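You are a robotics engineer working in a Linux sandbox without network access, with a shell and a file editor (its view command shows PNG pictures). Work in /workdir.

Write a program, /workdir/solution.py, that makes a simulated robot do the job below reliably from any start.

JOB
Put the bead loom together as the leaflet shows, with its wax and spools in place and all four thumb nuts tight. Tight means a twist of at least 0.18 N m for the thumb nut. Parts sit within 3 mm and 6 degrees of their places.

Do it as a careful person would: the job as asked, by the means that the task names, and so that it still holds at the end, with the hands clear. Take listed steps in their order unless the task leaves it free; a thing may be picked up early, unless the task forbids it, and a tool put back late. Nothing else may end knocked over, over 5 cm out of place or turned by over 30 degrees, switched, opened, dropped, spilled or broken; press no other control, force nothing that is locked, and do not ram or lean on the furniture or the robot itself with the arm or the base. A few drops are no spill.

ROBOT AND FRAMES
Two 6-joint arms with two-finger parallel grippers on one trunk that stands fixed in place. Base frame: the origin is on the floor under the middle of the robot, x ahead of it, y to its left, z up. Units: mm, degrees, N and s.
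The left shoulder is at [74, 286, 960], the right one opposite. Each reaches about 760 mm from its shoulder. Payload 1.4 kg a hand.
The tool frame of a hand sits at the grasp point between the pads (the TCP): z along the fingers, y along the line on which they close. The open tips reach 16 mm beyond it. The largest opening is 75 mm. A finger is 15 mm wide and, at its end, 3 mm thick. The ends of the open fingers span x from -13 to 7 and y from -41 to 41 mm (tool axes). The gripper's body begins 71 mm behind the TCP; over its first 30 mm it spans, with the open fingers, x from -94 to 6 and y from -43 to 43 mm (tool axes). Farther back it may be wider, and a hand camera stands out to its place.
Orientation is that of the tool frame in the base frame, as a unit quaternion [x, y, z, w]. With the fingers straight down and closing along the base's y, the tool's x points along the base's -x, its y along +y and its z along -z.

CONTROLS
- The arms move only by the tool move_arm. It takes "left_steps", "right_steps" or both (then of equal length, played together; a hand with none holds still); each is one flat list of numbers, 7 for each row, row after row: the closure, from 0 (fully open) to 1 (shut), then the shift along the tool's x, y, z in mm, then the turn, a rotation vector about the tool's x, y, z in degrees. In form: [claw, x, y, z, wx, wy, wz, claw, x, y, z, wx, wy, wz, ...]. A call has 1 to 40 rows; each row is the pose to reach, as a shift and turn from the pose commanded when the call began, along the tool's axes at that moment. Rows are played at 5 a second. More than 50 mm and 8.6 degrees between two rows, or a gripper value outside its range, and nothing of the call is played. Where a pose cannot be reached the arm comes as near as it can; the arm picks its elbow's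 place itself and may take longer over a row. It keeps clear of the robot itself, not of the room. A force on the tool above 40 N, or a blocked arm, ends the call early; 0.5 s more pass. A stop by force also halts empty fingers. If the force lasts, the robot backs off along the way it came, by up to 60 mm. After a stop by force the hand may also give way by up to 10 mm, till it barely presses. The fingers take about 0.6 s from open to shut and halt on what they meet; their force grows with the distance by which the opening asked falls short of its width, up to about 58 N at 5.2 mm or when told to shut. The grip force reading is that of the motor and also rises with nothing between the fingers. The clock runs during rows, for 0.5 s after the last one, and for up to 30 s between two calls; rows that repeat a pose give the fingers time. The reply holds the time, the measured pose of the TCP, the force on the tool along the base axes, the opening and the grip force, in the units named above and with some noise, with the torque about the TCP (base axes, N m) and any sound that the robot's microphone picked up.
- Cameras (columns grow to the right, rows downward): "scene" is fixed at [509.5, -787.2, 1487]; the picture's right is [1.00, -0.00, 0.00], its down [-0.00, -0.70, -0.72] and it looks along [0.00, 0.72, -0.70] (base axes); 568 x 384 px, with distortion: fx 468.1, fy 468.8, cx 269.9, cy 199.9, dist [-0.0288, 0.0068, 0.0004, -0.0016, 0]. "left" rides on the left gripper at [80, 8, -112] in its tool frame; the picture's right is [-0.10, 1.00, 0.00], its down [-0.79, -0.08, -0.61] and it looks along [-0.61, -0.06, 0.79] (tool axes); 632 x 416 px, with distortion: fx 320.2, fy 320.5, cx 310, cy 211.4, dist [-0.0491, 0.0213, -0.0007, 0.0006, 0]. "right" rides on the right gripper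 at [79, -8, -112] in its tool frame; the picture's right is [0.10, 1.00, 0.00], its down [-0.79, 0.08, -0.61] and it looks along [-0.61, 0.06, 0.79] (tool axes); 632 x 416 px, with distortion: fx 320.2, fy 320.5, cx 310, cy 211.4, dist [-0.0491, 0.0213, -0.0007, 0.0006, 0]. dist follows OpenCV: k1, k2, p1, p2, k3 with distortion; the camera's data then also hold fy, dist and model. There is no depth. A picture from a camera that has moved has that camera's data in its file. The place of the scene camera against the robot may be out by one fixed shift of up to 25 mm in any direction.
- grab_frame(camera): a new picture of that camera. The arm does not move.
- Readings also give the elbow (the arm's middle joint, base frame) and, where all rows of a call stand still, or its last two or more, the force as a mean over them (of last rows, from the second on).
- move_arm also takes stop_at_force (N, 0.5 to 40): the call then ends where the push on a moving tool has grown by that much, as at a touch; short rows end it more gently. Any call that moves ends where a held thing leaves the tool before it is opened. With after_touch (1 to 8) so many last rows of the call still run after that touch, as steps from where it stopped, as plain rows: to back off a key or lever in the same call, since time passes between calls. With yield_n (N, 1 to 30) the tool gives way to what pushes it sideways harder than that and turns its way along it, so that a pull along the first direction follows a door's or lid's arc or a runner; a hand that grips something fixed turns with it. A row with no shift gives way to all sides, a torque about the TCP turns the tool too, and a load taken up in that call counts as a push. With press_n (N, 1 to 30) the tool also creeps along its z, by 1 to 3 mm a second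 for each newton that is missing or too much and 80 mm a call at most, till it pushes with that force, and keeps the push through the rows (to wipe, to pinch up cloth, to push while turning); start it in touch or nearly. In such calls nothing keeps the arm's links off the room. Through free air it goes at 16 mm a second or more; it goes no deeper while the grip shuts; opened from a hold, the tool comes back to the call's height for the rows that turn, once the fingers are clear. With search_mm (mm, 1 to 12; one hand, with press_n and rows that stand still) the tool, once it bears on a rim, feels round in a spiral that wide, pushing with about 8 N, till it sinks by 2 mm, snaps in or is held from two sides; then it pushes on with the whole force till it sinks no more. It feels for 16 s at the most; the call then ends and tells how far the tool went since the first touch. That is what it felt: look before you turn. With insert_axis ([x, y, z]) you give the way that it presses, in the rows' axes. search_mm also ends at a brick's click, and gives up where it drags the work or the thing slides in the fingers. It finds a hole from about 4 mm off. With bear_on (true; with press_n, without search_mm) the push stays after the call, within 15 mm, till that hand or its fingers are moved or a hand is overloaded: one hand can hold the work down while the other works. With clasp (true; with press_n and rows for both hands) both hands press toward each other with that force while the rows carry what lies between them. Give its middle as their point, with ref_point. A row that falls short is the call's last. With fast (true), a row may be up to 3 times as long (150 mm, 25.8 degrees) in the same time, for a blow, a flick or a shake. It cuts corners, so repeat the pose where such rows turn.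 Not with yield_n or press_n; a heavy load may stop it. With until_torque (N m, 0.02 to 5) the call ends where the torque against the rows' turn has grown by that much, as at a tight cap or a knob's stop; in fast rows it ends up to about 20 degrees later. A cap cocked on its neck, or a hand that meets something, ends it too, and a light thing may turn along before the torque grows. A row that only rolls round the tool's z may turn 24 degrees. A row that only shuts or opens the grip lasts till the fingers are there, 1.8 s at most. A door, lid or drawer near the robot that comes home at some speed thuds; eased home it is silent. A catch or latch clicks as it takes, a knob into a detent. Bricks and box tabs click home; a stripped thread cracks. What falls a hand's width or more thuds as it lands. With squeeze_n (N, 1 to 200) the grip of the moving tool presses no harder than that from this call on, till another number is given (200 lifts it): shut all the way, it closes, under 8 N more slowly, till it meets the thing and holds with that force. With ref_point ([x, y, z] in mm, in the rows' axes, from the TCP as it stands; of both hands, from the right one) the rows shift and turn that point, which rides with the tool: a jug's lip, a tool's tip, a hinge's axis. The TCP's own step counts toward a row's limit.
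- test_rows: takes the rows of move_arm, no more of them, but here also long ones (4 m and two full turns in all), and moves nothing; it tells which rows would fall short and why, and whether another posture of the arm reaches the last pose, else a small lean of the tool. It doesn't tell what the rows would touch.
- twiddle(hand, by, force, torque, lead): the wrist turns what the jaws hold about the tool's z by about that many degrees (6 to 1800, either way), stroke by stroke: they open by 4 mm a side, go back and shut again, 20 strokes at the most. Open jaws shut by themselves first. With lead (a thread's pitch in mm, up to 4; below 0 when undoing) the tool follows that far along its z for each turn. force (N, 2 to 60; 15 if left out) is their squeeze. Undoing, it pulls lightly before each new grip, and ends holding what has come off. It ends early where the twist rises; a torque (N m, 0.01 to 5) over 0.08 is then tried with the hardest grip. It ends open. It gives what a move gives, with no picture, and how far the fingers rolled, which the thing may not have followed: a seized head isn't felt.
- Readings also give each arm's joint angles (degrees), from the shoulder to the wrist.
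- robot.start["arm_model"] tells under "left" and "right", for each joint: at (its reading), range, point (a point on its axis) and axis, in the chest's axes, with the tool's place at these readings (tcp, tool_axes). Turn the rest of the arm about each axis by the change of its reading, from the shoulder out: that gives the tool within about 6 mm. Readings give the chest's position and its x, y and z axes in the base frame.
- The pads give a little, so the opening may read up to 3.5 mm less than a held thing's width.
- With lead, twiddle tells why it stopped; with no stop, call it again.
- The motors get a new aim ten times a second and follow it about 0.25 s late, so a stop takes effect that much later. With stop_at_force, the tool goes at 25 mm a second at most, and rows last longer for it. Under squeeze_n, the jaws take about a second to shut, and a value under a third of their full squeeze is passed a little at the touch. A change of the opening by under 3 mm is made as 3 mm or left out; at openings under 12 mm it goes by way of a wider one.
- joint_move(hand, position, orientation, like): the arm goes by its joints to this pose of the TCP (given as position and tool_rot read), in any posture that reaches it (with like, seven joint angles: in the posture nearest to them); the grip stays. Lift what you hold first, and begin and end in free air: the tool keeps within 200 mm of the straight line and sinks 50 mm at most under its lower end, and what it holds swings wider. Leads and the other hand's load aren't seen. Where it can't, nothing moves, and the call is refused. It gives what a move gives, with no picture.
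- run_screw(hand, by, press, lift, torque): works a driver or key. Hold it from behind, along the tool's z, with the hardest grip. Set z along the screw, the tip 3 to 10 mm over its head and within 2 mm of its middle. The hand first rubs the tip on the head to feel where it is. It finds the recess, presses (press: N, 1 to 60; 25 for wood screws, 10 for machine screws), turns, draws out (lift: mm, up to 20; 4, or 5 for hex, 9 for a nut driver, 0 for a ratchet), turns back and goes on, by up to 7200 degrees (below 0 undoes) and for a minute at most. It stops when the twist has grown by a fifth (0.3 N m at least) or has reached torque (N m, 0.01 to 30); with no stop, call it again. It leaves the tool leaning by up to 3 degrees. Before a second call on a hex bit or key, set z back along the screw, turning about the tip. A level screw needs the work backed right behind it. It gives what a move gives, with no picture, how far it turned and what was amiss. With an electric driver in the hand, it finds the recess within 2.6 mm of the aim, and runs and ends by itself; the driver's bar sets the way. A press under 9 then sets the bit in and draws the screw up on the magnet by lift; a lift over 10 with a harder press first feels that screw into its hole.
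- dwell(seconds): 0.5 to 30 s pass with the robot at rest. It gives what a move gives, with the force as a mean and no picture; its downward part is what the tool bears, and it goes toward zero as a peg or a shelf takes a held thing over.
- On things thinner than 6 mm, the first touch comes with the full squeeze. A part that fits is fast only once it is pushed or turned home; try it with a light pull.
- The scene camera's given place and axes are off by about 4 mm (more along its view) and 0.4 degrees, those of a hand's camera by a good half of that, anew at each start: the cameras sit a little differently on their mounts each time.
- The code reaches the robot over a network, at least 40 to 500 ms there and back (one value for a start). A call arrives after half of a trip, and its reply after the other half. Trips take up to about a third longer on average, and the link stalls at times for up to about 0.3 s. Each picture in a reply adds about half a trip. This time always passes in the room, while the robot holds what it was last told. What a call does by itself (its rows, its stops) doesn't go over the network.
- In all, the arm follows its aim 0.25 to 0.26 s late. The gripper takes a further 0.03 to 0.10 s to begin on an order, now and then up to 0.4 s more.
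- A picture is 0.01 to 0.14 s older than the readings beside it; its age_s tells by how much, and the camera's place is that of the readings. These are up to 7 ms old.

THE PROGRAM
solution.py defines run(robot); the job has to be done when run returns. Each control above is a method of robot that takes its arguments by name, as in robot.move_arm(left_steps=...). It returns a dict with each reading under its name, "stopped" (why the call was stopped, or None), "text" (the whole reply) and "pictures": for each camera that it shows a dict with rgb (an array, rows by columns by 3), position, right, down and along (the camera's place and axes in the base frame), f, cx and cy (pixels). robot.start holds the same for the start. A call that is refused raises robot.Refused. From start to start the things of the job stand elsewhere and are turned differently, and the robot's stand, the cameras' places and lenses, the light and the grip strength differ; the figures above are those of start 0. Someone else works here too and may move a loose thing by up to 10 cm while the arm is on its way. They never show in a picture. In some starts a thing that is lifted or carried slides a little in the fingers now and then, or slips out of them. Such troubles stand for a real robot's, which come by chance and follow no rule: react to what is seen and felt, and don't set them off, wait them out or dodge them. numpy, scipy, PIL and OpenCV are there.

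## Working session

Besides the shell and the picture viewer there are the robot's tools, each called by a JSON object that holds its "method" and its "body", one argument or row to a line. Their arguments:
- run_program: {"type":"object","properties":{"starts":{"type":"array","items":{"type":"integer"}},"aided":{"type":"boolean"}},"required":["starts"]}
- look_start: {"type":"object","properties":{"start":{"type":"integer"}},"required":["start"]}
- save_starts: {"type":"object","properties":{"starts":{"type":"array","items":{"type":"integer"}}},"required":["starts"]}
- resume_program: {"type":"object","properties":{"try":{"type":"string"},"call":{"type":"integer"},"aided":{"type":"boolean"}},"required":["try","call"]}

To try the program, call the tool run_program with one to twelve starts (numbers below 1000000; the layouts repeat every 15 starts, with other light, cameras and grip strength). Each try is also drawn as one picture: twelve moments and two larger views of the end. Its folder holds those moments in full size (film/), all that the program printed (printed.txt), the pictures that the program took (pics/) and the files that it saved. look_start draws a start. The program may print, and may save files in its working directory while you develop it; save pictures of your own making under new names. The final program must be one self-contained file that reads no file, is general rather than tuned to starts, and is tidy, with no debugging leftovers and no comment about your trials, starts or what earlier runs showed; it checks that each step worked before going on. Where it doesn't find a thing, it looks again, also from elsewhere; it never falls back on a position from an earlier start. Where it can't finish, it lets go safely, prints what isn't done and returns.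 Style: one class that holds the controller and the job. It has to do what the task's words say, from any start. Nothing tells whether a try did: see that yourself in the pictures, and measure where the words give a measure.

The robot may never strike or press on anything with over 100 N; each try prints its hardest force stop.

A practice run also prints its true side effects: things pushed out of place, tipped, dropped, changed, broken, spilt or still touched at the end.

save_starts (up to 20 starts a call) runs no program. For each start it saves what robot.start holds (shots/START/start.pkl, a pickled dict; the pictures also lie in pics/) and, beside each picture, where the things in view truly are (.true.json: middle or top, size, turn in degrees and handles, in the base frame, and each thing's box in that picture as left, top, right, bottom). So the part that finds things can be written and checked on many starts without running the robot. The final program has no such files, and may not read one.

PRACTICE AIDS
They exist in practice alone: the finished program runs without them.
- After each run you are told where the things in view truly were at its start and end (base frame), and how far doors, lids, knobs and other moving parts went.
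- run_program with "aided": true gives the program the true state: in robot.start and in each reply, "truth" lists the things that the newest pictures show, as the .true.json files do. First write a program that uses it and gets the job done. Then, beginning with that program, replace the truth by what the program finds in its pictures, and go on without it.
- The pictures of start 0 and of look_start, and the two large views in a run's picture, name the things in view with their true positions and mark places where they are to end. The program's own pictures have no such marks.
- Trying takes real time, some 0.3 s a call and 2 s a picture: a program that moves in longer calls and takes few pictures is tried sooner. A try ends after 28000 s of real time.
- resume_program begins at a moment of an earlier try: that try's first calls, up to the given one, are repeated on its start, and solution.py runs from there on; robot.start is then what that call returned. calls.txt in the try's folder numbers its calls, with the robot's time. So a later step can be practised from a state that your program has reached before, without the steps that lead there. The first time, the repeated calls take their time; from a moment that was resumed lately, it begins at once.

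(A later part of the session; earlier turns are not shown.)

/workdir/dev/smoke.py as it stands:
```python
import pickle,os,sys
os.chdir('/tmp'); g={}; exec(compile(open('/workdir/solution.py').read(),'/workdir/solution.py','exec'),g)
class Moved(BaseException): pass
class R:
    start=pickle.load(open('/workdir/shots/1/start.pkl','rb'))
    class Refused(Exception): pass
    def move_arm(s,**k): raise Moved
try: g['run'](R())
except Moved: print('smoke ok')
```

{"method": "run_program", "body": {
  "starts": [176,177,178,179,180,181,182,183,184,185,186,187],
  "aided": true
}}

```text
start 176: the program ran to its end; ended at 1229 s after 738 calls; force stops 0; side effects: none; picture: runs/067_start176/film.png
truly, at the start (base frame, mm): loom bed middle [410.0, -10.0, 784.0], turned -90.0 degrees; thread wax middle [255.0, -15.0, 750.0], turned -139.0 degrees; warp spool middle [359.0, -344.0, 760.0], turned 79.0 degrees; loom side middle [579.0, 248.0, 763.0], turned 59.0 degrees; warp roller middle [330.0, 322.0, 763.0], turned -81.0 degrees; comb bar middle [357.0, -438.0, 749.0], turned -139.0 degrees; warp spool middle [246.0, -249.0, 760.0], turned 147.0 degrees; loom side middle [527.0, -259.0, 763.0], turned -97.0 degrees; warp roller middle [339.0, 263.0, 763.0], turned -81.0 degrees; comb bar middle [624.0, -253.0, 749.0], turned -164.0 degrees; thumb nut middle [267.0, -141.0, 748.0], turned -174.0 degrees; thumb nut middle [250.0, -194.0, 748.0], turned 87.0 degrees; thumb nut middle [429.0, -208.0, 748.0], turned 37.0 degrees; thumb nut middle [345.0, -235.0, 748.0], turned 144.0 degrees; roller rest middle [334.0, 293.0, 753.0], turned -81.0 degrees
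truly, at the end (base frame, mm): loom bed middle [412.0, -8.0, 784.0], turned -90.0 degrees; thread wax middle [411.0, -9.0, 768.0], turned 82.0 degrees; warp spool middle [412.0, -58.0, 778.0], turned 145.0 degrees; loom side middle [462.0, -9.0, 781.0], turned -90.0 degrees; warp roller middle [412.0, 109.0, 789.0], turned -90.0 degrees; comb bar middle [412.0, -88.0, 813.0], turned -90.0 degrees; warp spool middle [412.0, 41.0, 778.0], turned -15.0 degrees; loom side middle [362.0, -8.0, 781.0], turned -90.0 degrees; warp roller middle [412.0, -127.0, 789.0], turned -91.0 degrees; comb bar middle [412.0, 72.0, 813.0], turned -90.0 degrees; thumb nut middle [462.0, 72.0, 824.0], turned -148.0 degrees; thumb nut middle [362.0, 72.0, 824.0], turned -99.0 degrees; thumb nut middle [462.0, -88.0, 824.0], turned -155.0 degrees; thumb nut middle [362.0, -88.0, 824.0], turned -88.0 degrees; roller rest middle [334.0, 293.0, 753.0], turned -82.0 degrees
[230 411s]   LOWER FAILED
[474 814s]   LOWER FAILED
[593] move_arm stopped in row 7 (left hand): the held thing left the tool; the commanded pose is now the measured one ['stopped in row 7 (left hand): 
The loom is assembled.
real time 2060 cpu 156

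start 177: the program ran to its end; ended at 1408 s after 766 calls; force stops 0; side effects: none; picture: runs/067_start177/film.png
truly, at the start (base frame, mm): loom bed middle [452.0, 73.0, 784.0], turned -91.0 degrees; thread wax middle [318.0, 72.0, 750.0], turned -132.0 degrees; warp spool middle [377.0, -181.0, 760.0], turned 79.0 degrees; loom side middle [632.0, 291.0, 763.0], turned 83.0 degrees; warp roller middle [479.0, 357.0, 763.0], turned -92.0 degrees; comb bar middle [409.0, -380.0, 749.0], turned 98.0 degrees; warp spool middle [308.0, -261.0, 760.0], turned -69.0 degrees; loom side middle [597.0, -27.0, 763.0], turned -101.0 degrees; warp roller middle [477.0, 297.0, 763.0], turned -92.0 degrees; comb bar middle [498.0, -235.0, 749.0], turned -128.0 degrees; thumb nut middle [295.0, -145.0, 748.0], turned 24.0 degrees; thumb nut middle [573.0, 161.0, 748.0], turned -103.0 degrees; thumb nut middle [335.0, 143.0, 748.0], turned -112.0 degrees; thumb nut middle [380.0, -267.0, 748.0], turned -118.0 degrees; roller rest middle [478.0, 328.0, 753.0], turned -92.0 degrees
truly, at the end (base frame, mm): loom bed middle [452.0, 72.0, 784.0], turned -91.0 degrees; thread wax middle [452.0, 72.0, 768.0], turned 41.0 degrees; warp spool middle [453.0, 122.0, 778.0], turned 108.0 degrees; loom side middle [502.0, 72.0, 781.0], turned -91.0 degrees; warp roller middle [450.0, -45.0, 789.0], turned -91.0 degrees; comb bar middle [450.0, -7.0, 813.0], turned 89.0 degrees; warp spool middle [451.0, 24.0, 778.0], turned 128.0 degrees; loom side middle [403.0, 74.0, 781.0], turned -91.0 degrees; warp roller middle [455.0, 190.0, 789.0], turned -91.0 degrees; comb bar middle [453.0, 152.0, 813.0], turned -91.0 degrees; thumb nut middle [401.0, -7.0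, 824.0], turned 51.0 degrees; thumb nut middle [503.0, 152.0, 824.0], turned -141.0 degrees; thumb nut middle [403.0, 153.0, 824.0], turned 30.0 degrees; thumb nut middle [501.0, -8.0, 824.0], turned -59.0 degrees; roller rest middle [477.0, 328.0, 753.0], turned -92.0 degrees
The loom is assembled.
real time 2282 cpu 174

start 178: the program ran to its end; ended at 1152 s after 695 calls; force stops 0; side effects: none; picture: runs/067_start178/film.png
truly, at the start (base frame, mm): loom bed middle [360.0, -210.0, 784.0], turned -90.0 degrees; thread wax middle [258.0, -475.0, 750.0], turned 11.0 degrees; warp spool middle [385.0, -558.0, 760.0], turned -30.0 degrees; loom side middle [537.0, -26.0, 763.0], turned 91.0 degrees; warp roller middle [298.0, 121.0, 763.0], turned -100.0 degrees; comb bar middle [397.0, -447.0, 749.0], turned 64.0 degrees; warp spool middle [255.0, -571.0, 760.0], turned 71.0 degrees; loom side middle [520.0, -321.0, 763.0], turned -94.0 degrees; warp roller middle [287.0, 62.0, 763.0], turned -100.0 degrees; comb bar middle [485.0, -563.0, 749.0], turned 177.0 degrees; thumb nut middle [241.0, -224.0, 748.0], turned -4.0 degrees; thumb nut middle [209.0, -410.0, 748.0], turned 148.0 degrees; thumb nut middle [217.0, -278.0, 748.0], turned 119.0 degrees; thumb nut middle [241.0, -148.0, 748.0], turned -104.0 degrees; roller rest middle [293.0, 93.0, 753.0], turned -100.0 degrees
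truly, at the end (base frame, mm): loom bed middle [360.0, -210.0, 784.0], turned -90.0 degrees; thread wax middle [360.0, -210.0, 768.0], turned 42.0 degrees; warp spool middle [360.0, -161.0, 778.0], turned -131.0 degrees; loom side middle [310.0, -210.0, 781.0], turned 90.0 degrees; comb bar middle [359.0, -129.0, 813.0], turned 90.0 degrees; warp spool middle [360.0, -259.0, 778.0], turned -84.0 degrees; loom side middle [409.0, -210.0, 781.0], turned 90.0 degrees; warp roller middle [360.0, -327.0, 789.0], turned -90.0 degrees; comb bar middle [361.0, -289.0, 813.0], turned -89.0 degrees; thumb nut middle [410.0, -290.0, 824.0], turned -86.0 degrees; thumb nut middle [410.0, -130.0, 824.0], turned -91.0 degrees; thumb nut middle [310.0, -290.0, 824.0], turned 98.0 degrees; roller rest middle [292.0, 88.0, 753.0], turned -100.0 degrees
[379 662s]   LOWER FAILED
The loom is assembled.
real time 2002 cpu 159

start 179: the program ran to its end; ended at 1495 s after 879 calls; force stops 0; side effects: none; picture: runs/067_start179/film.png
truly, at the start (base frame, mm): loom bed middle [455.0, 70.0, 784.0], turned -81.0 degrees; thread wax middle [551.0, -235.0, 750.0], turned 178.0 degrees; warp spool middle [357.0, -370.0, 760.0], turned -14.0 degrees; loom side middle [667.0, 314.0, 763.0], turned -95.0 degrees; warp roller middle [465.0, 362.0, 763.0], turned -92.0 degrees; comb bar middle [485.0, -183.0, 749.0], turned -93.0 degrees; warp spool middle [359.0, -283.0, 760.0], turned 103.0 degrees; loom side middle [645.0, -144.0, 763.0], turned -99.0 degrees; warp roller middle [464.0, 302.0, 763.0], turned -92.0 degrees; comb bar middle [550.0, -355.0, 749.0], turned 88.0 degrees; thumb nut middle [649.0, 30.0, 748.0], turned 119.0 degrees; thumb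 nut middle [310.0, 95.0, 748.0], turned -70.0 degrees; thumb nut middle [321.0, -184.0, 748.0], turned -107.0 degrees; thumb nut middle [307.0, -75.0, 748.0], turned -114.0 degrees; roller rest middle [464.0, 333.0, 753.0], turned -92.0 degrees
truly, at the end (base frame, mm): loom bed middle [454.0, 71.0, 784.0], turned -80.0 degrees; thread wax middle [454.0, 70.0, 768.0], turned -142.0 degrees; warp spool middle [446.0, 119.0, 778.0], turned -10.0 degrees; loom side middle [503.0, 80.0, 781.0], turned 100.0 degrees; warp roller middle [475.0, -45.0, 789.0], turned -80.0 degrees; comb bar middle [467.0, -8.0, 813.0], turned -80.0 degrees; warp spool middle [462.0, 23.0, 778.0], turned 166.0 degrees; loom side middle [404.0, 62.0, 781.0], turned -80.0 degrees; warp roller middle [434.0, 187.0, 789.0], turned -80.0 degrees; comb bar middle [440.0, 150.0, 813.0], turned 99.0 degrees; thumb nut middle [490.0, 158.0, 824.0], turned 80.0 degrees; thumb nut middle [391.0, 142.0, 824.0], turned 70.0 degrees; thumb nut middle [418.0, -16.0, 824.0], turned -103.0 degrees; thumb nut middle [516.0, 0.0, 824.0], turned -103.0 degrees; roller rest middle [464.0, 333.0, 753.0], turned -92.0 degrees
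[317] move_arm stopped in row 5 (right hand): the held thing left the tool; the commanded pose is now the measured one ['stopped in row 5 (right hand)
Setback: stopped in row 5 (right hand): the held thing left the tool.
The loom is assembled.
real time 2373 cpu 222

start 180: the program ran to its end; ended at 1392 s after 764 calls; force stops 0; side effects: none; picture: runs/067_start180/film.png
truly, at the start (base frame, mm): loom bed middle [443.0, -31.0, 784.0], turned -47.0 degrees; thread wax middle [547.0, -338.0, 750.0], turned -150.0 degrees; warp spool middle [621.0, -196.0, 760.0], turned -11.0 degrees; loom side middle [507.0, 104.0, 763.0], turned 126.0 degrees; warp roller middle [222.0, 193.0, 763.0], turned -70.0 degrees; comb bar middle [729.0, -364.0, 749.0], turned -179.0 degrees; warp spool middle [603.0, -286.0, 760.0], turned -105.0 degrees; loom side middle [540.0, 189.0, 763.0], turned -46.0 degrees; warp roller middle [243.0, 136.0, 763.0], turned -70.0 degrees; comb bar middle [671.0, -89.0, 749.0], turned -132.0 degrees; thumb nut middle [299.0, -42.0, 748.0], turned -47.0 degrees; thumb nut middle [310.0, -118.0, 748.0], turned 111.0 degrees; thumb nut middle [448.0, -235.0, 748.0], turned 70.0 degrees; thumb nut middle [760.0, -183.0, 748.0], turned -40.0 degrees; roller rest middle [232.0, 165.0, 753.0], turned -70.0 degrees
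truly, at the end (base frame, mm): loom bed middle [443.0, -30.0, 784.0], turned -47.0 degrees; thread wax middle [443.0, -30.0, 768.0], turned -125.0 degrees; warp spool middle [476.0, -66.0, 778.0], turned 14.0 degrees; loom side middle [406.0, -64.0, 781.0], turned 133.0 degrees; warp roller middle [363.0, 56.0, 789.0], turned -47.0 degrees; comb bar middle [497.0, -89.0, 813.0], turned -47.0 degrees; warp spool middle [410.0, 6.0, 778.0], turned -68.0 degrees; loom side middle [480.0, 4.0, 781.0], turned -47.0 degrees; warp roller middle [524.0, -115.0, 789.0], turned -47.0 degrees; comb bar middle [388.0, 28.0, 813.0], turned -48.0 degrees; thumb nut middle [425.0, 62.0, 824.0], turned 110.0 degrees; thumb nut middle [352.0, -6.0, 824.0], turned -70.0 degrees; thumb nut middle [461.0, -123.0, 824.0], turned -130.0 degrees; thumb nut middle [534.0, -54.0, 824.0], turned -17.0 degrees; sealed bead pot middle [389.0, 615.0, 779.0], turned -45.0 degrees; sealed bead pot middle [460.0, 559.0, 779.0], turned -45.0 degrees
Setback: the wax stands elsewhere.
The loom is assembled.
real time 2239 cpu 182

start 181: the program ran to its end; ended at 1249 s after 694 calls; force stops 0; side effects: none; picture: runs/067_start181/film.png
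truly, at the start (base frame, mm): loom bed middle [460.0, 240.0, 784.0], turned -90.0 degrees; thread wax middle [546.0, 45.0, 750.0], turned -18.0 degrees; warp spool middle [334.0, 98.0, 760.0], turned -72.0 degrees; loom side middle [652.0, 281.0, 763.0], turned 102.0 degrees; warp roller middle [379.0, 563.0, 763.0], turned -78.0 degrees; comb bar middle [425.0, -4.0, 749.0], turned 158.0 degrees; warp spool middle [397.0, -113.0, 760.0], turned -139.0 degrees; loom side middle [620.0, -57.0, 763.0], turned 91.0 degrees; warp roller middle [391.0, 504.0, 763.0], turned -78.0 degrees; comb bar middle [468.0, -208.0, 749.0], turned 103.0 degrees; thumb nut middle [313.0, 378.0, 748.0], turned 86.0 degrees; thumb nut middle [300.0, 285.0, 748.0], turned -147.0 degrees; thumb nut middle [317.0, 232.0, 748.0], turned -59.0 degrees; thumb nut middle [308.0, -18.0, 748.0], turned -84.0 degrees; roller rest middle [385.0, 534.0, 753.0], turned -78.0 degrees
truly, at the end (base frame, mm): loom bed middle [459.0, 240.0, 784.0], turned -90.0 degrees; warp spool middle [460.0, 289.0, 778.0], turned 164.0 degrees; loom side middle [409.0, 240.0, 781.0], turned 89.0 degrees; warp roller middle [459.0, 122.0, 789.0], turned -91.0 degrees; comb bar middle [461.0, 320.0, 813.0], turned -90.0 degrees; warp spool middle [459.0, 191.0, 778.0], turned -109.0 degrees; loom side middle [510.0, 240.0, 781.0], turned 90.0 degrees; warp roller middle [460.0, 357.0, 789.0], turned -90.0 degrees; comb bar middle [458.0, 159.0, 813.0], turned 90.0 degrees; thumb nut middle [509.0, 159.0, 824.0], turned -117.0 degrees; thumb nut middle [409.0, 160.0, 824.0], turned -46.0 degrees; thumb nut middle [510.0, 319.0, 824.0], turned -116.0 degrees; thumb nut middle [410.0, 320.0, 824.0], turned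 133.0 degrees; roller rest middle [385.0, 532.0, 753.0], turned -78.0 degrees
The loom is assembled.
real time 1986 cpu 156

start 182: the program ran to its end; ended at 1440 s after 799 calls; force stops 0; side effects: none; picture: runs/067_start182/film.png
truly, at the start (base frame, mm): loom bed middle [453.0, -17.0, 784.0], turned -41.0 degrees; thread wax middle [652.0, -390.0, 750.0], turned 45.0 degrees; warp spool middle [653.0, -100.0, 760.0], turned -63.0 degrees; loom side middle [560.0, 146.0, 763.0], turned 139.0 degrees; warp roller middle [266.0, 208.0, 763.0], turned -39.0 degrees; comb bar middle [706.0, -283.0, 749.0], turned -24.0 degrees; warp spool middle [571.0, -332.0, 760.0], turned 131.0 degrees; loom side middle [620.0, 7.0, 763.0], turned -44.0 degrees; warp roller middle [313.0, 170.0, 763.0], turned -39.0 degrees; comb bar middle [675.0, -222.0, 749.0], turned -45.0 degrees; thumb nut middle [515.0, -228.0, 748.0], turned 165.0 degrees; thumb nut middle [563.0, -256.0, 748.0], turned -68.0 degrees; thumb nut middle [471.0, 146.0, 748.0], turned 71.0 degrees; thumb nut middle [634.0, -342.0, 748.0], turned 143.0 degrees; roller rest middle [289.0, 189.0, 753.0], turned -39.0 degrees
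truly, at the end (base frame, mm): loom bed middle [454.0, -18.0, 784.0], turned -42.0 degrees; thread wax middle [453.0, -18.0, 768.0], turned 87.0 degrees; warp spool middle [490.0, -51.0, 778.0], turned -68.0 degrees; loom side middle [421.0, -56.0, 781.0], turned 138.0 degrees; warp roller middle [367.0, 61.0, 789.0], turned -42.0 degrees; comb bar middle [514.0, -71.0, 813.0], turned -42.0 degrees; warp spool middle [417.0, 15.0, 778.0], turned 174.0 degrees; loom side middle [488.0, 18.0, 781.0], turned -42.0 degrees; warp roller middle [541.0, -98.0, 789.0], turned -42.0 degrees; comb bar middle [396.0, 36.0, 813.0], turned -42.0 degrees; thumb nut middle [361.0, -1.0, 824.0], turned -4.0 degrees; thumb nut middle [480.0, -109.0, 824.0], turned 80.0 degrees; thumb nut middle [428.0, 73.0, 824.0], turned -152.0 degrees; thumb nut middle [547.0, -35.0, 824.0], turned 147.0 degrees; sealed bead pot middle [389.0, 615.0, 779.0], turned -45.0 degrees; sealed bead pot middle [459.0, 559.0, 779.0], turned -45.0 degrees
[509] move_arm stopped in row 7 (left hand): the held thing left the tool; the commanded pose is now the measured one ['stopped in row 7 (left hand): 
The loom is assembled.
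real time 2320 cpu 154

start 183: the program ran to its end; ended at 1653 s after 872 calls; force stops 0; side effects: none; picture: runs/067_start183/film.png
truly, at the start (base frame, mm): loom bed middle [462.0, 23.0, 784.0], turned 132.0 degrees; thread wax middle [494.0, -273.0, 750.0], turned -11.0 degrees; warp spool middle [313.0, -128.0, 760.0], turned 122.0 degrees; loom side middle [444.0, 218.0, 763.0], turned 144.0 degrees; warp roller middle [207.0, 233.0, 763.0], turned -57.0 degrees; comb bar middle [593.0, -210.0, 749.0], turned -35.0 degrees; warp spool middle [720.0, -207.0, 760.0], turned 71.0 degrees; loom side middle [660.0, -16.0, 763.0], turned -44.0 degrees; warp roller middle [240.0, 183.0, 763.0], turned -57.0 degrees; comb bar middle [651.0, -415.0, 749.0], turned -120.0 degrees; thumb nut middle [293.0, 16.0, 748.0], turned 124.0 degrees; thumb nut middle [287.0, -76.0, 748.0], turned 44.0 degrees; thumb nut middle [337.0, -21.0, 748.0], turned 59.0 degrees; thumb nut middle [373.0, -59.0, 748.0], turned 96.0 degrees; roller rest middle [223.0, 209.0, 753.0], turned -57.0 degrees
truly, at the end (base frame, mm): loom bed middle [460.0, 24.0, 784.0], turned 131.0 degrees; thread wax middle [461.0, 24.0, 768.0], turned 25.0 degrees; warp spool middle [428.0, 62.0, 778.0], turned 146.0 degrees; loom side middle [423.0, -8.0, 781.0], turned 131.0 degrees; warp roller middle [382.0, 112.0, 789.0], turned -49.0 degrees; comb bar middle [407.0, 84.0, 813.0], turned -49.0 degrees; warp spool middle [493.0, -12.0, 778.0], turned 70.0 degrees; loom side middle [499.0, 57.0, 781.0], turned -49.0 degrees; warp roller middle [539.0, -65.0, 789.0], turned -49.0 degrees; comb bar middle [513.0, -36.0, 813.0], turned -49.0 degrees; thumb nut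 middle [445.0, 117.0, 824.0], turned 62.0 degrees; thumb nut middle [476.0, -69.0, 824.0], turned -18.0 degrees; thumb nut middle [370.0, 51.0, 824.0], turned -151.0 degrees; thumb nut middle [551.0, -3.0, 824.0], turned 32.0 degrees; sealed bead pot middle [353.0, 651.0, 779.0], turned -45.0 degrees; sealed bead pot middle [424.0, 594.0, 779.0], turned -45.0 degrees
[152 309s]   NOTE looked again side 4 0.69
Setback: the nut stands elsewhere.
The loom is assembled.
real time 2715 cpu 191

start 184: the program ran to its end; ended at 1157 s after 676 calls; force stops 0; side effects: none; picture: runs/067_start184/film.png
truly, at the start (base frame, mm): loom bed middle [404.0, -9.0, 784.0], turned 128.0 degrees; thread wax middle [570.0, -300.0, 750.0], turned 127.0 degrees; warp spool middle [615.0, -386.0, 760.0], turned -62.0 degrees; loom side middle [410.0, 271.0, 763.0], turned 125.0 degrees; warp roller middle [242.0, 235.0, 763.0], turned -37.0 degrees; comb bar middle [614.0, -227.0, 749.0], turned -153.0 degrees; warp spool middle [520.0, -247.0, 760.0], turned -127.0 degrees; loom side middle [664.0, -8.0, 763.0], turned -48.0 degrees; warp roller middle [290.0, 199.0, 763.0], turned -37.0 degrees; comb bar middle [657.0, -134.0, 749.0], turned 49.0 degrees; thumb nut middle [406.0, -214.0, 748.0], turned -85.0 degrees; thumb nut middle [292.0, -82.0, 748.0], turned -37.0 degrees; thumb nut middle [508.0, 108.0, 748.0], turned 175.0 degrees; thumb nut middle [679.0, -303.0, 748.0], turned -132.0 degrees; roller rest middle [265.0, 217.0, 753.0], turned -37.0 degrees; leaflet middle [721.0, 211.0, 873.0], turned -45.0 degrees
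truly, at the end (base frame, mm): loom bed middle [404.0, -9.0, 784.0], turned 128.0 degrees; thread wax middle [404.0, -9.0, 768.0], turned 172.0 degrees; warp spool middle [374.0, 29.0, 778.0], turned -4.0 degrees; loom side middle [366.0, -40.0, 781.0], turned 128.0 degrees; warp roller middle [332.0, 83.0, 789.0], turned -52.0 degrees; comb bar middle [453.0, -73.0, 813.0], turned -52.0 degrees; warp spool middle [435.0, -47.0, 778.0], turned 85.0 degrees; loom side middle [444.0, 22.0, 781.0], turned -52.0 degrees; warp roller middle [478.0, -102.0, 789.0], turned -52.0 degrees; comb bar middle [355.0, 54.0, 813.0], turned 128.0 degrees; thumb nut middle [316.0, 23.0, 824.0], turned 70.0 degrees; thumb nut middle [414.0, -103.0, 824.0], turned -50.0 degrees; thumb nut middle [394.0, 85.0, 824.0], turned 138.0 degrees; thumb nut middle [493.0, -41.0, 824.0], turned -150.0 degrees; sealed bead pot middle [353.0, 651.0, 779.0], turned -45.0 degrees; sealed bead pot middle [424.0, 594.0, 779.0], turned -45.0 degrees
The loom is assembled.
real time 1946 cpu 139

start 185: the program ran to its end; ended at 1287 s after 741 calls; force stops 0; side effects: none; picture: runs/067_start185/film.png
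truly, at the start (base frame, mm): loom bed middle [470.0, -133.0, 784.0], turned -102.0 degrees; thread wax middle [609.0, -461.0, 750.0], turned -80.0 degrees; warp spool middle [348.0, -485.0, 760.0], turned 162.0 degrees; loom side middle [617.0, -28.0, 763.0], turned -87.0 degrees; warp roller middle [469.0, 175.0, 763.0], turned -87.0 degrees; comb bar middle [401.0, -360.0, 749.0], turned 109.0 degrees; warp spool middle [534.0, -549.0, 760.0], turned 95.0 degrees; loom side middle [655.0, -377.0, 763.0], turned 16.0 degrees; warp roller middle [472.0, 115.0, 763.0], turned -87.0 degrees; comb bar middle [425.0, -574.0, 749.0], turned -85.0 degrees; thumb nut middle [299.0, -40.0, 748.0], turned 18.0 degrees; thumb nut middle [308.0, -311.0, 748.0], turned -92.0 degrees; thumb nut middle [328.0, -423.0, 748.0], turned 82.0 degrees; thumb nut middle [316.0, -134.0, 748.0], turned 73.0 degrees; roller rest middle [470.0, 146.0, 753.0], turned -87.0 degrees
truly, at the end (base frame, mm): loom bed middle [469.0, -134.0, 784.0], turned -102.0 degrees; thread wax middle [468.0, -134.0, 768.0], turned -38.0 degrees; warp spool middle [459.0, -182.0, 778.0], turned -131.0 degrees; loom side middle [420.0, -124.0, 781.0], turned -102.0 degrees; warp roller middle [493.0, -18.0, 789.0], turned -102.0 degrees; comb bar middle [452.0, -212.0, 813.0], turned 79.0 degrees; warp spool middle [479.0, -86.0, 778.0], turned 148.0 degrees; loom side middle [518.0, -144.0, 781.0], turned 78.0 degrees; warp roller middle [445.0, -250.0, 789.0], turned -102.0 degrees; comb bar middle [486.0, -55.0, 813.0], turned -102.0 degrees; thumb nut middle [534.0, -66.0, 824.0], turned -81.0 degrees; thumb nut middle [436.0, -45.0, 824.0], turned 54.0 degrees; thumb nut middle [501.0, -222.0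, 824.0], turned -117.0 degrees; thumb nut middle [403.0, -201.0, 824.0], turned 38.0 degrees
Setback: the spool stands elsewhere.
[181] move_arm stopped in row 5 (right hand): the held thing left the tool; the commanded pose is now the measured one ['stopped in row 5 (right hand)
Setback: stopped in row 5 (right hand): the held thing left the tool.
[723] move_arm stopped in row 7 (right hand): the held thing left the tool; the commanded pose is now the measured one ['stopped in row 7 (right hand)
The loom is assembled.
real time 2147 cpu 151

start 186: the program ran to its end; ended at 1212 s after 701 calls; force stops 0; side effects: none; picture: runs/067_start186/film.png
truly, at the start (base frame, mm): loom bed middle [465.0, 147.0, 784.0], turned 90.0 degrees; thread wax middle [299.0, 181.0, 750.0], turned -136.0 degrees; warp spool middle [443.0, -202.0, 760.0], turned -39.0 degrees; loom side middle [633.0, 282.0, 763.0], turned -104.0 degrees; warp roller middle [477.0, 471.0, 763.0], turned -89.0 degrees; comb bar middle [450.0, -85.0, 749.0], turned -47.0 degrees; warp spool middle [336.0, -8.0, 760.0], turned -2.0 degrees; loom side middle [631.0, -13.0, 763.0], turned -94.0 degrees; warp roller middle [478.0, 411.0, 763.0], turned -89.0 degrees; comb bar middle [545.0, -173.0, 749.0], turned -16.0 degrees; thumb nut middle [264.0, -12.0, 748.0], turned 54.0 degrees; thumb nut middle [305.0, -77.0, 748.0], turned 151.0 degrees; thumb nut middle [299.0, 275.0, 748.0], turned 69.0 degrees; thumb nut middle [413.0, -276.0, 748.0], turned -105.0 degrees; roller rest middle [478.0, 441.0, 753.0], turned -89.0 degrees
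truly, at the end (base frame, mm): loom bed middle [465.0, 147.0, 784.0], turned 90.0 degrees; loom side middle [516.0, 147.0, 781.0], turned 90.0 degrees; comb bar middle [466.0, 227.0, 813.0], turned -90.0 degrees; warp spool middle [465.0, 196.0, 778.0], turned -141.0 degrees; loom side middle [415.0, 147.0, 781.0], turned -90.0 degrees; warp roller middle [467.0, 265.0, 789.0], turned -90.0 degrees; thumb nut middle [515.0, 227.0, 824.0], turned 7.0 degrees; thumb nut middle [415.0, 227.0, 824.0], turned -18.0 degrees; roller rest middle [477.0, 439.0, 753.0], turned -89.0 degrees
The loom is assembled.
real time 1954 cpu 144

start 187: the program ran to its end; ended at 1357 s after 755 calls; force stops 0; side effects: none; picture: runs/067_start187/film.png
truly, at the start (base frame, mm): loom bed middle [454.0, 33.0, 784.0], turned 100.0 degrees; thread wax middle [411.0, -185.0, 750.0], turned 174.0 degrees; warp spool middle [314.0, -256.0, 760.0], turned -179.0 degrees; loom side middle [642.0, 334.0, 763.0], turned -90.0 degrees; warp roller middle [387.0, 318.0, 763.0], turned -95.0 degrees; comb bar middle [564.0, -342.0, 749.0], turned -87.0 degrees; warp spool middle [317.0, -130.0, 760.0], turned 138.0 degrees; loom side middle [598.0, -15.0, 763.0], turned 84.0 degrees; warp roller middle [382.0, 258.0, 763.0], turned -95.0 degrees; comb bar middle [612.0, -242.0, 749.0], turned 50.0 degrees; thumb nut middle [320.0, 88.0, 748.0], turned 180.0 degrees; thumb nut middle [540.0, 326.0, 748.0], turned -146.0 degrees; thumb nut middle [390.0, -248.0, 748.0], turned -107.0 degrees; thumb nut middle [661.0, -105.0, 748.0], turned 55.0 degrees; roller rest middle [385.0, 288.0, 753.0], turned -95.0 degrees
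truly, at the end (base frame, mm): loom bed middle [453.0, 33.0, 784.0], turned 100.0 degrees; warp spool middle [462.0, -15.0, 778.0], turned -90.0 degrees; loom side middle [503.0, 41.0, 781.0], turned 100.0 degrees; warp roller middle [474.0, -84.0, 789.0], turned -80.0 degrees; comb bar middle [466.0, -47.0, 813.0], turned -80.0 degrees; warp spool middle [444.0, 81.0, 778.0], turned -27.0 degrees; loom side middle [404.0, 24.0, 781.0], turned 100.0 degrees; warp roller middle [434.0, 148.0, 789.0], turned -80.0 degrees; comb bar middle [438.0, 112.0, 813.0], turned 100.0 degrees; thumb nut middle [390.0, 103.0, 824.0], turned 142.0 degrees; thumb nut middle [488.0, 120.0, 824.0], turned 164.0 degrees; thumb nut middle [417.0, -55.0, 824.0], turned 89.0 degrees; thumb nut middle [516.0, -38.0, 824.0], turned 109.0 degrees; roller rest middle [385.0, 286.0, 753.0], turned -95.0 degrees
The loom is assembled.
real time 2179 cpu 160
```

```bash
cd /workdir; for r in runs/067_*; do echo -n "${r#runs/067_start}: "; grep -h "PAST SEAT\|Thumb nut" $r/trace.txt | sed 's/.*turns, \([0-9.]*\) N.*/\1/; s/.*PAST SEAT \([-0-9.]*\).*/(\1)/' | tr '\n' ' '; echo; done; cat src/*.py > solution.py; python3 dev/lint.py; python3 dev/smoke.py | tail -3; grep -n "TRACE\|truth\|open(\|pickle\|import " solution.py; awk 'length>120' solution.py | wc -l; cp solution.py /tmp/solution_068.py
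```

```text
176: 0.53 (22.0) 0.53 (22.0) 0.34 (36.0) 0.28 (27.0) 
177: 0.29 (40.0) 0.57 (32.0) 0.65 (32.0) 0.57 (31.0) 
178: 0.45 (27.0) 0.36 (27.0) 0.35 (28.0) 0.28 (31.0) 
179: 0.32 (30.0) 0.35 (31.0) 0.45 (32.0) 0.36 (29.0) 
180: 0.46 (28.0) 0.40 (32.0) 0.43 (24.0) 0.29 (27.0) 
181: 0.53 (42.0) 0.36 (26.0) 0.41 (27.0) 0.31 (28.0) 
182: 0.41 (25.0) 0.21 (34.0) 0.46 (27.0) 0.33 (25.0) 
183: 0.26 (26.0) 0.67 (39.0) 0.23 (31.0) 0.27 (26.0) 
184: 0.48 (48.0) 0.41 (33.0) 0.36 (32.0) 0.30 (49.0) 
185: 0.43 (38.0) 0.31 (29.0) 0.54 (27.0) 0.53 (43.0) 
186: 0.39 (27.0) 0.40 (28.0) 0.37 (27.0) 0.36 (31.0) 
187: 0.45 (25.0) 0.28 (30.0) 0.31 (25.0) 0.31 (30.0) 
unused top ['run']
unused local build_shapes {'points'}
unused __init__
no docstring ['other_hand', 'unit', 'pose', 'shift', 'turn', 'inverse', 'standing', 'heading', 'wrap', 'box_corners', 'box_edges', 'unmasked', 'in_sight', 'own_colour', 'loosen', 'cells', 'part_points', 'free_seats', 'cheapest', 'run', '__init__', 'grip', 'held', 'park', 'make_way_for', 'glance', 'departure', 'build']
long 0 of 2367
smoke ok
7:from contextlib import suppress
8:from itertools import permutations, product
9:from types import SimpleNamespace as Record
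11:import cv2
12:import numpy as np
13:from scipy.spatial import KDTree
14:from scipy.spatial.transform import Rotation
0
```

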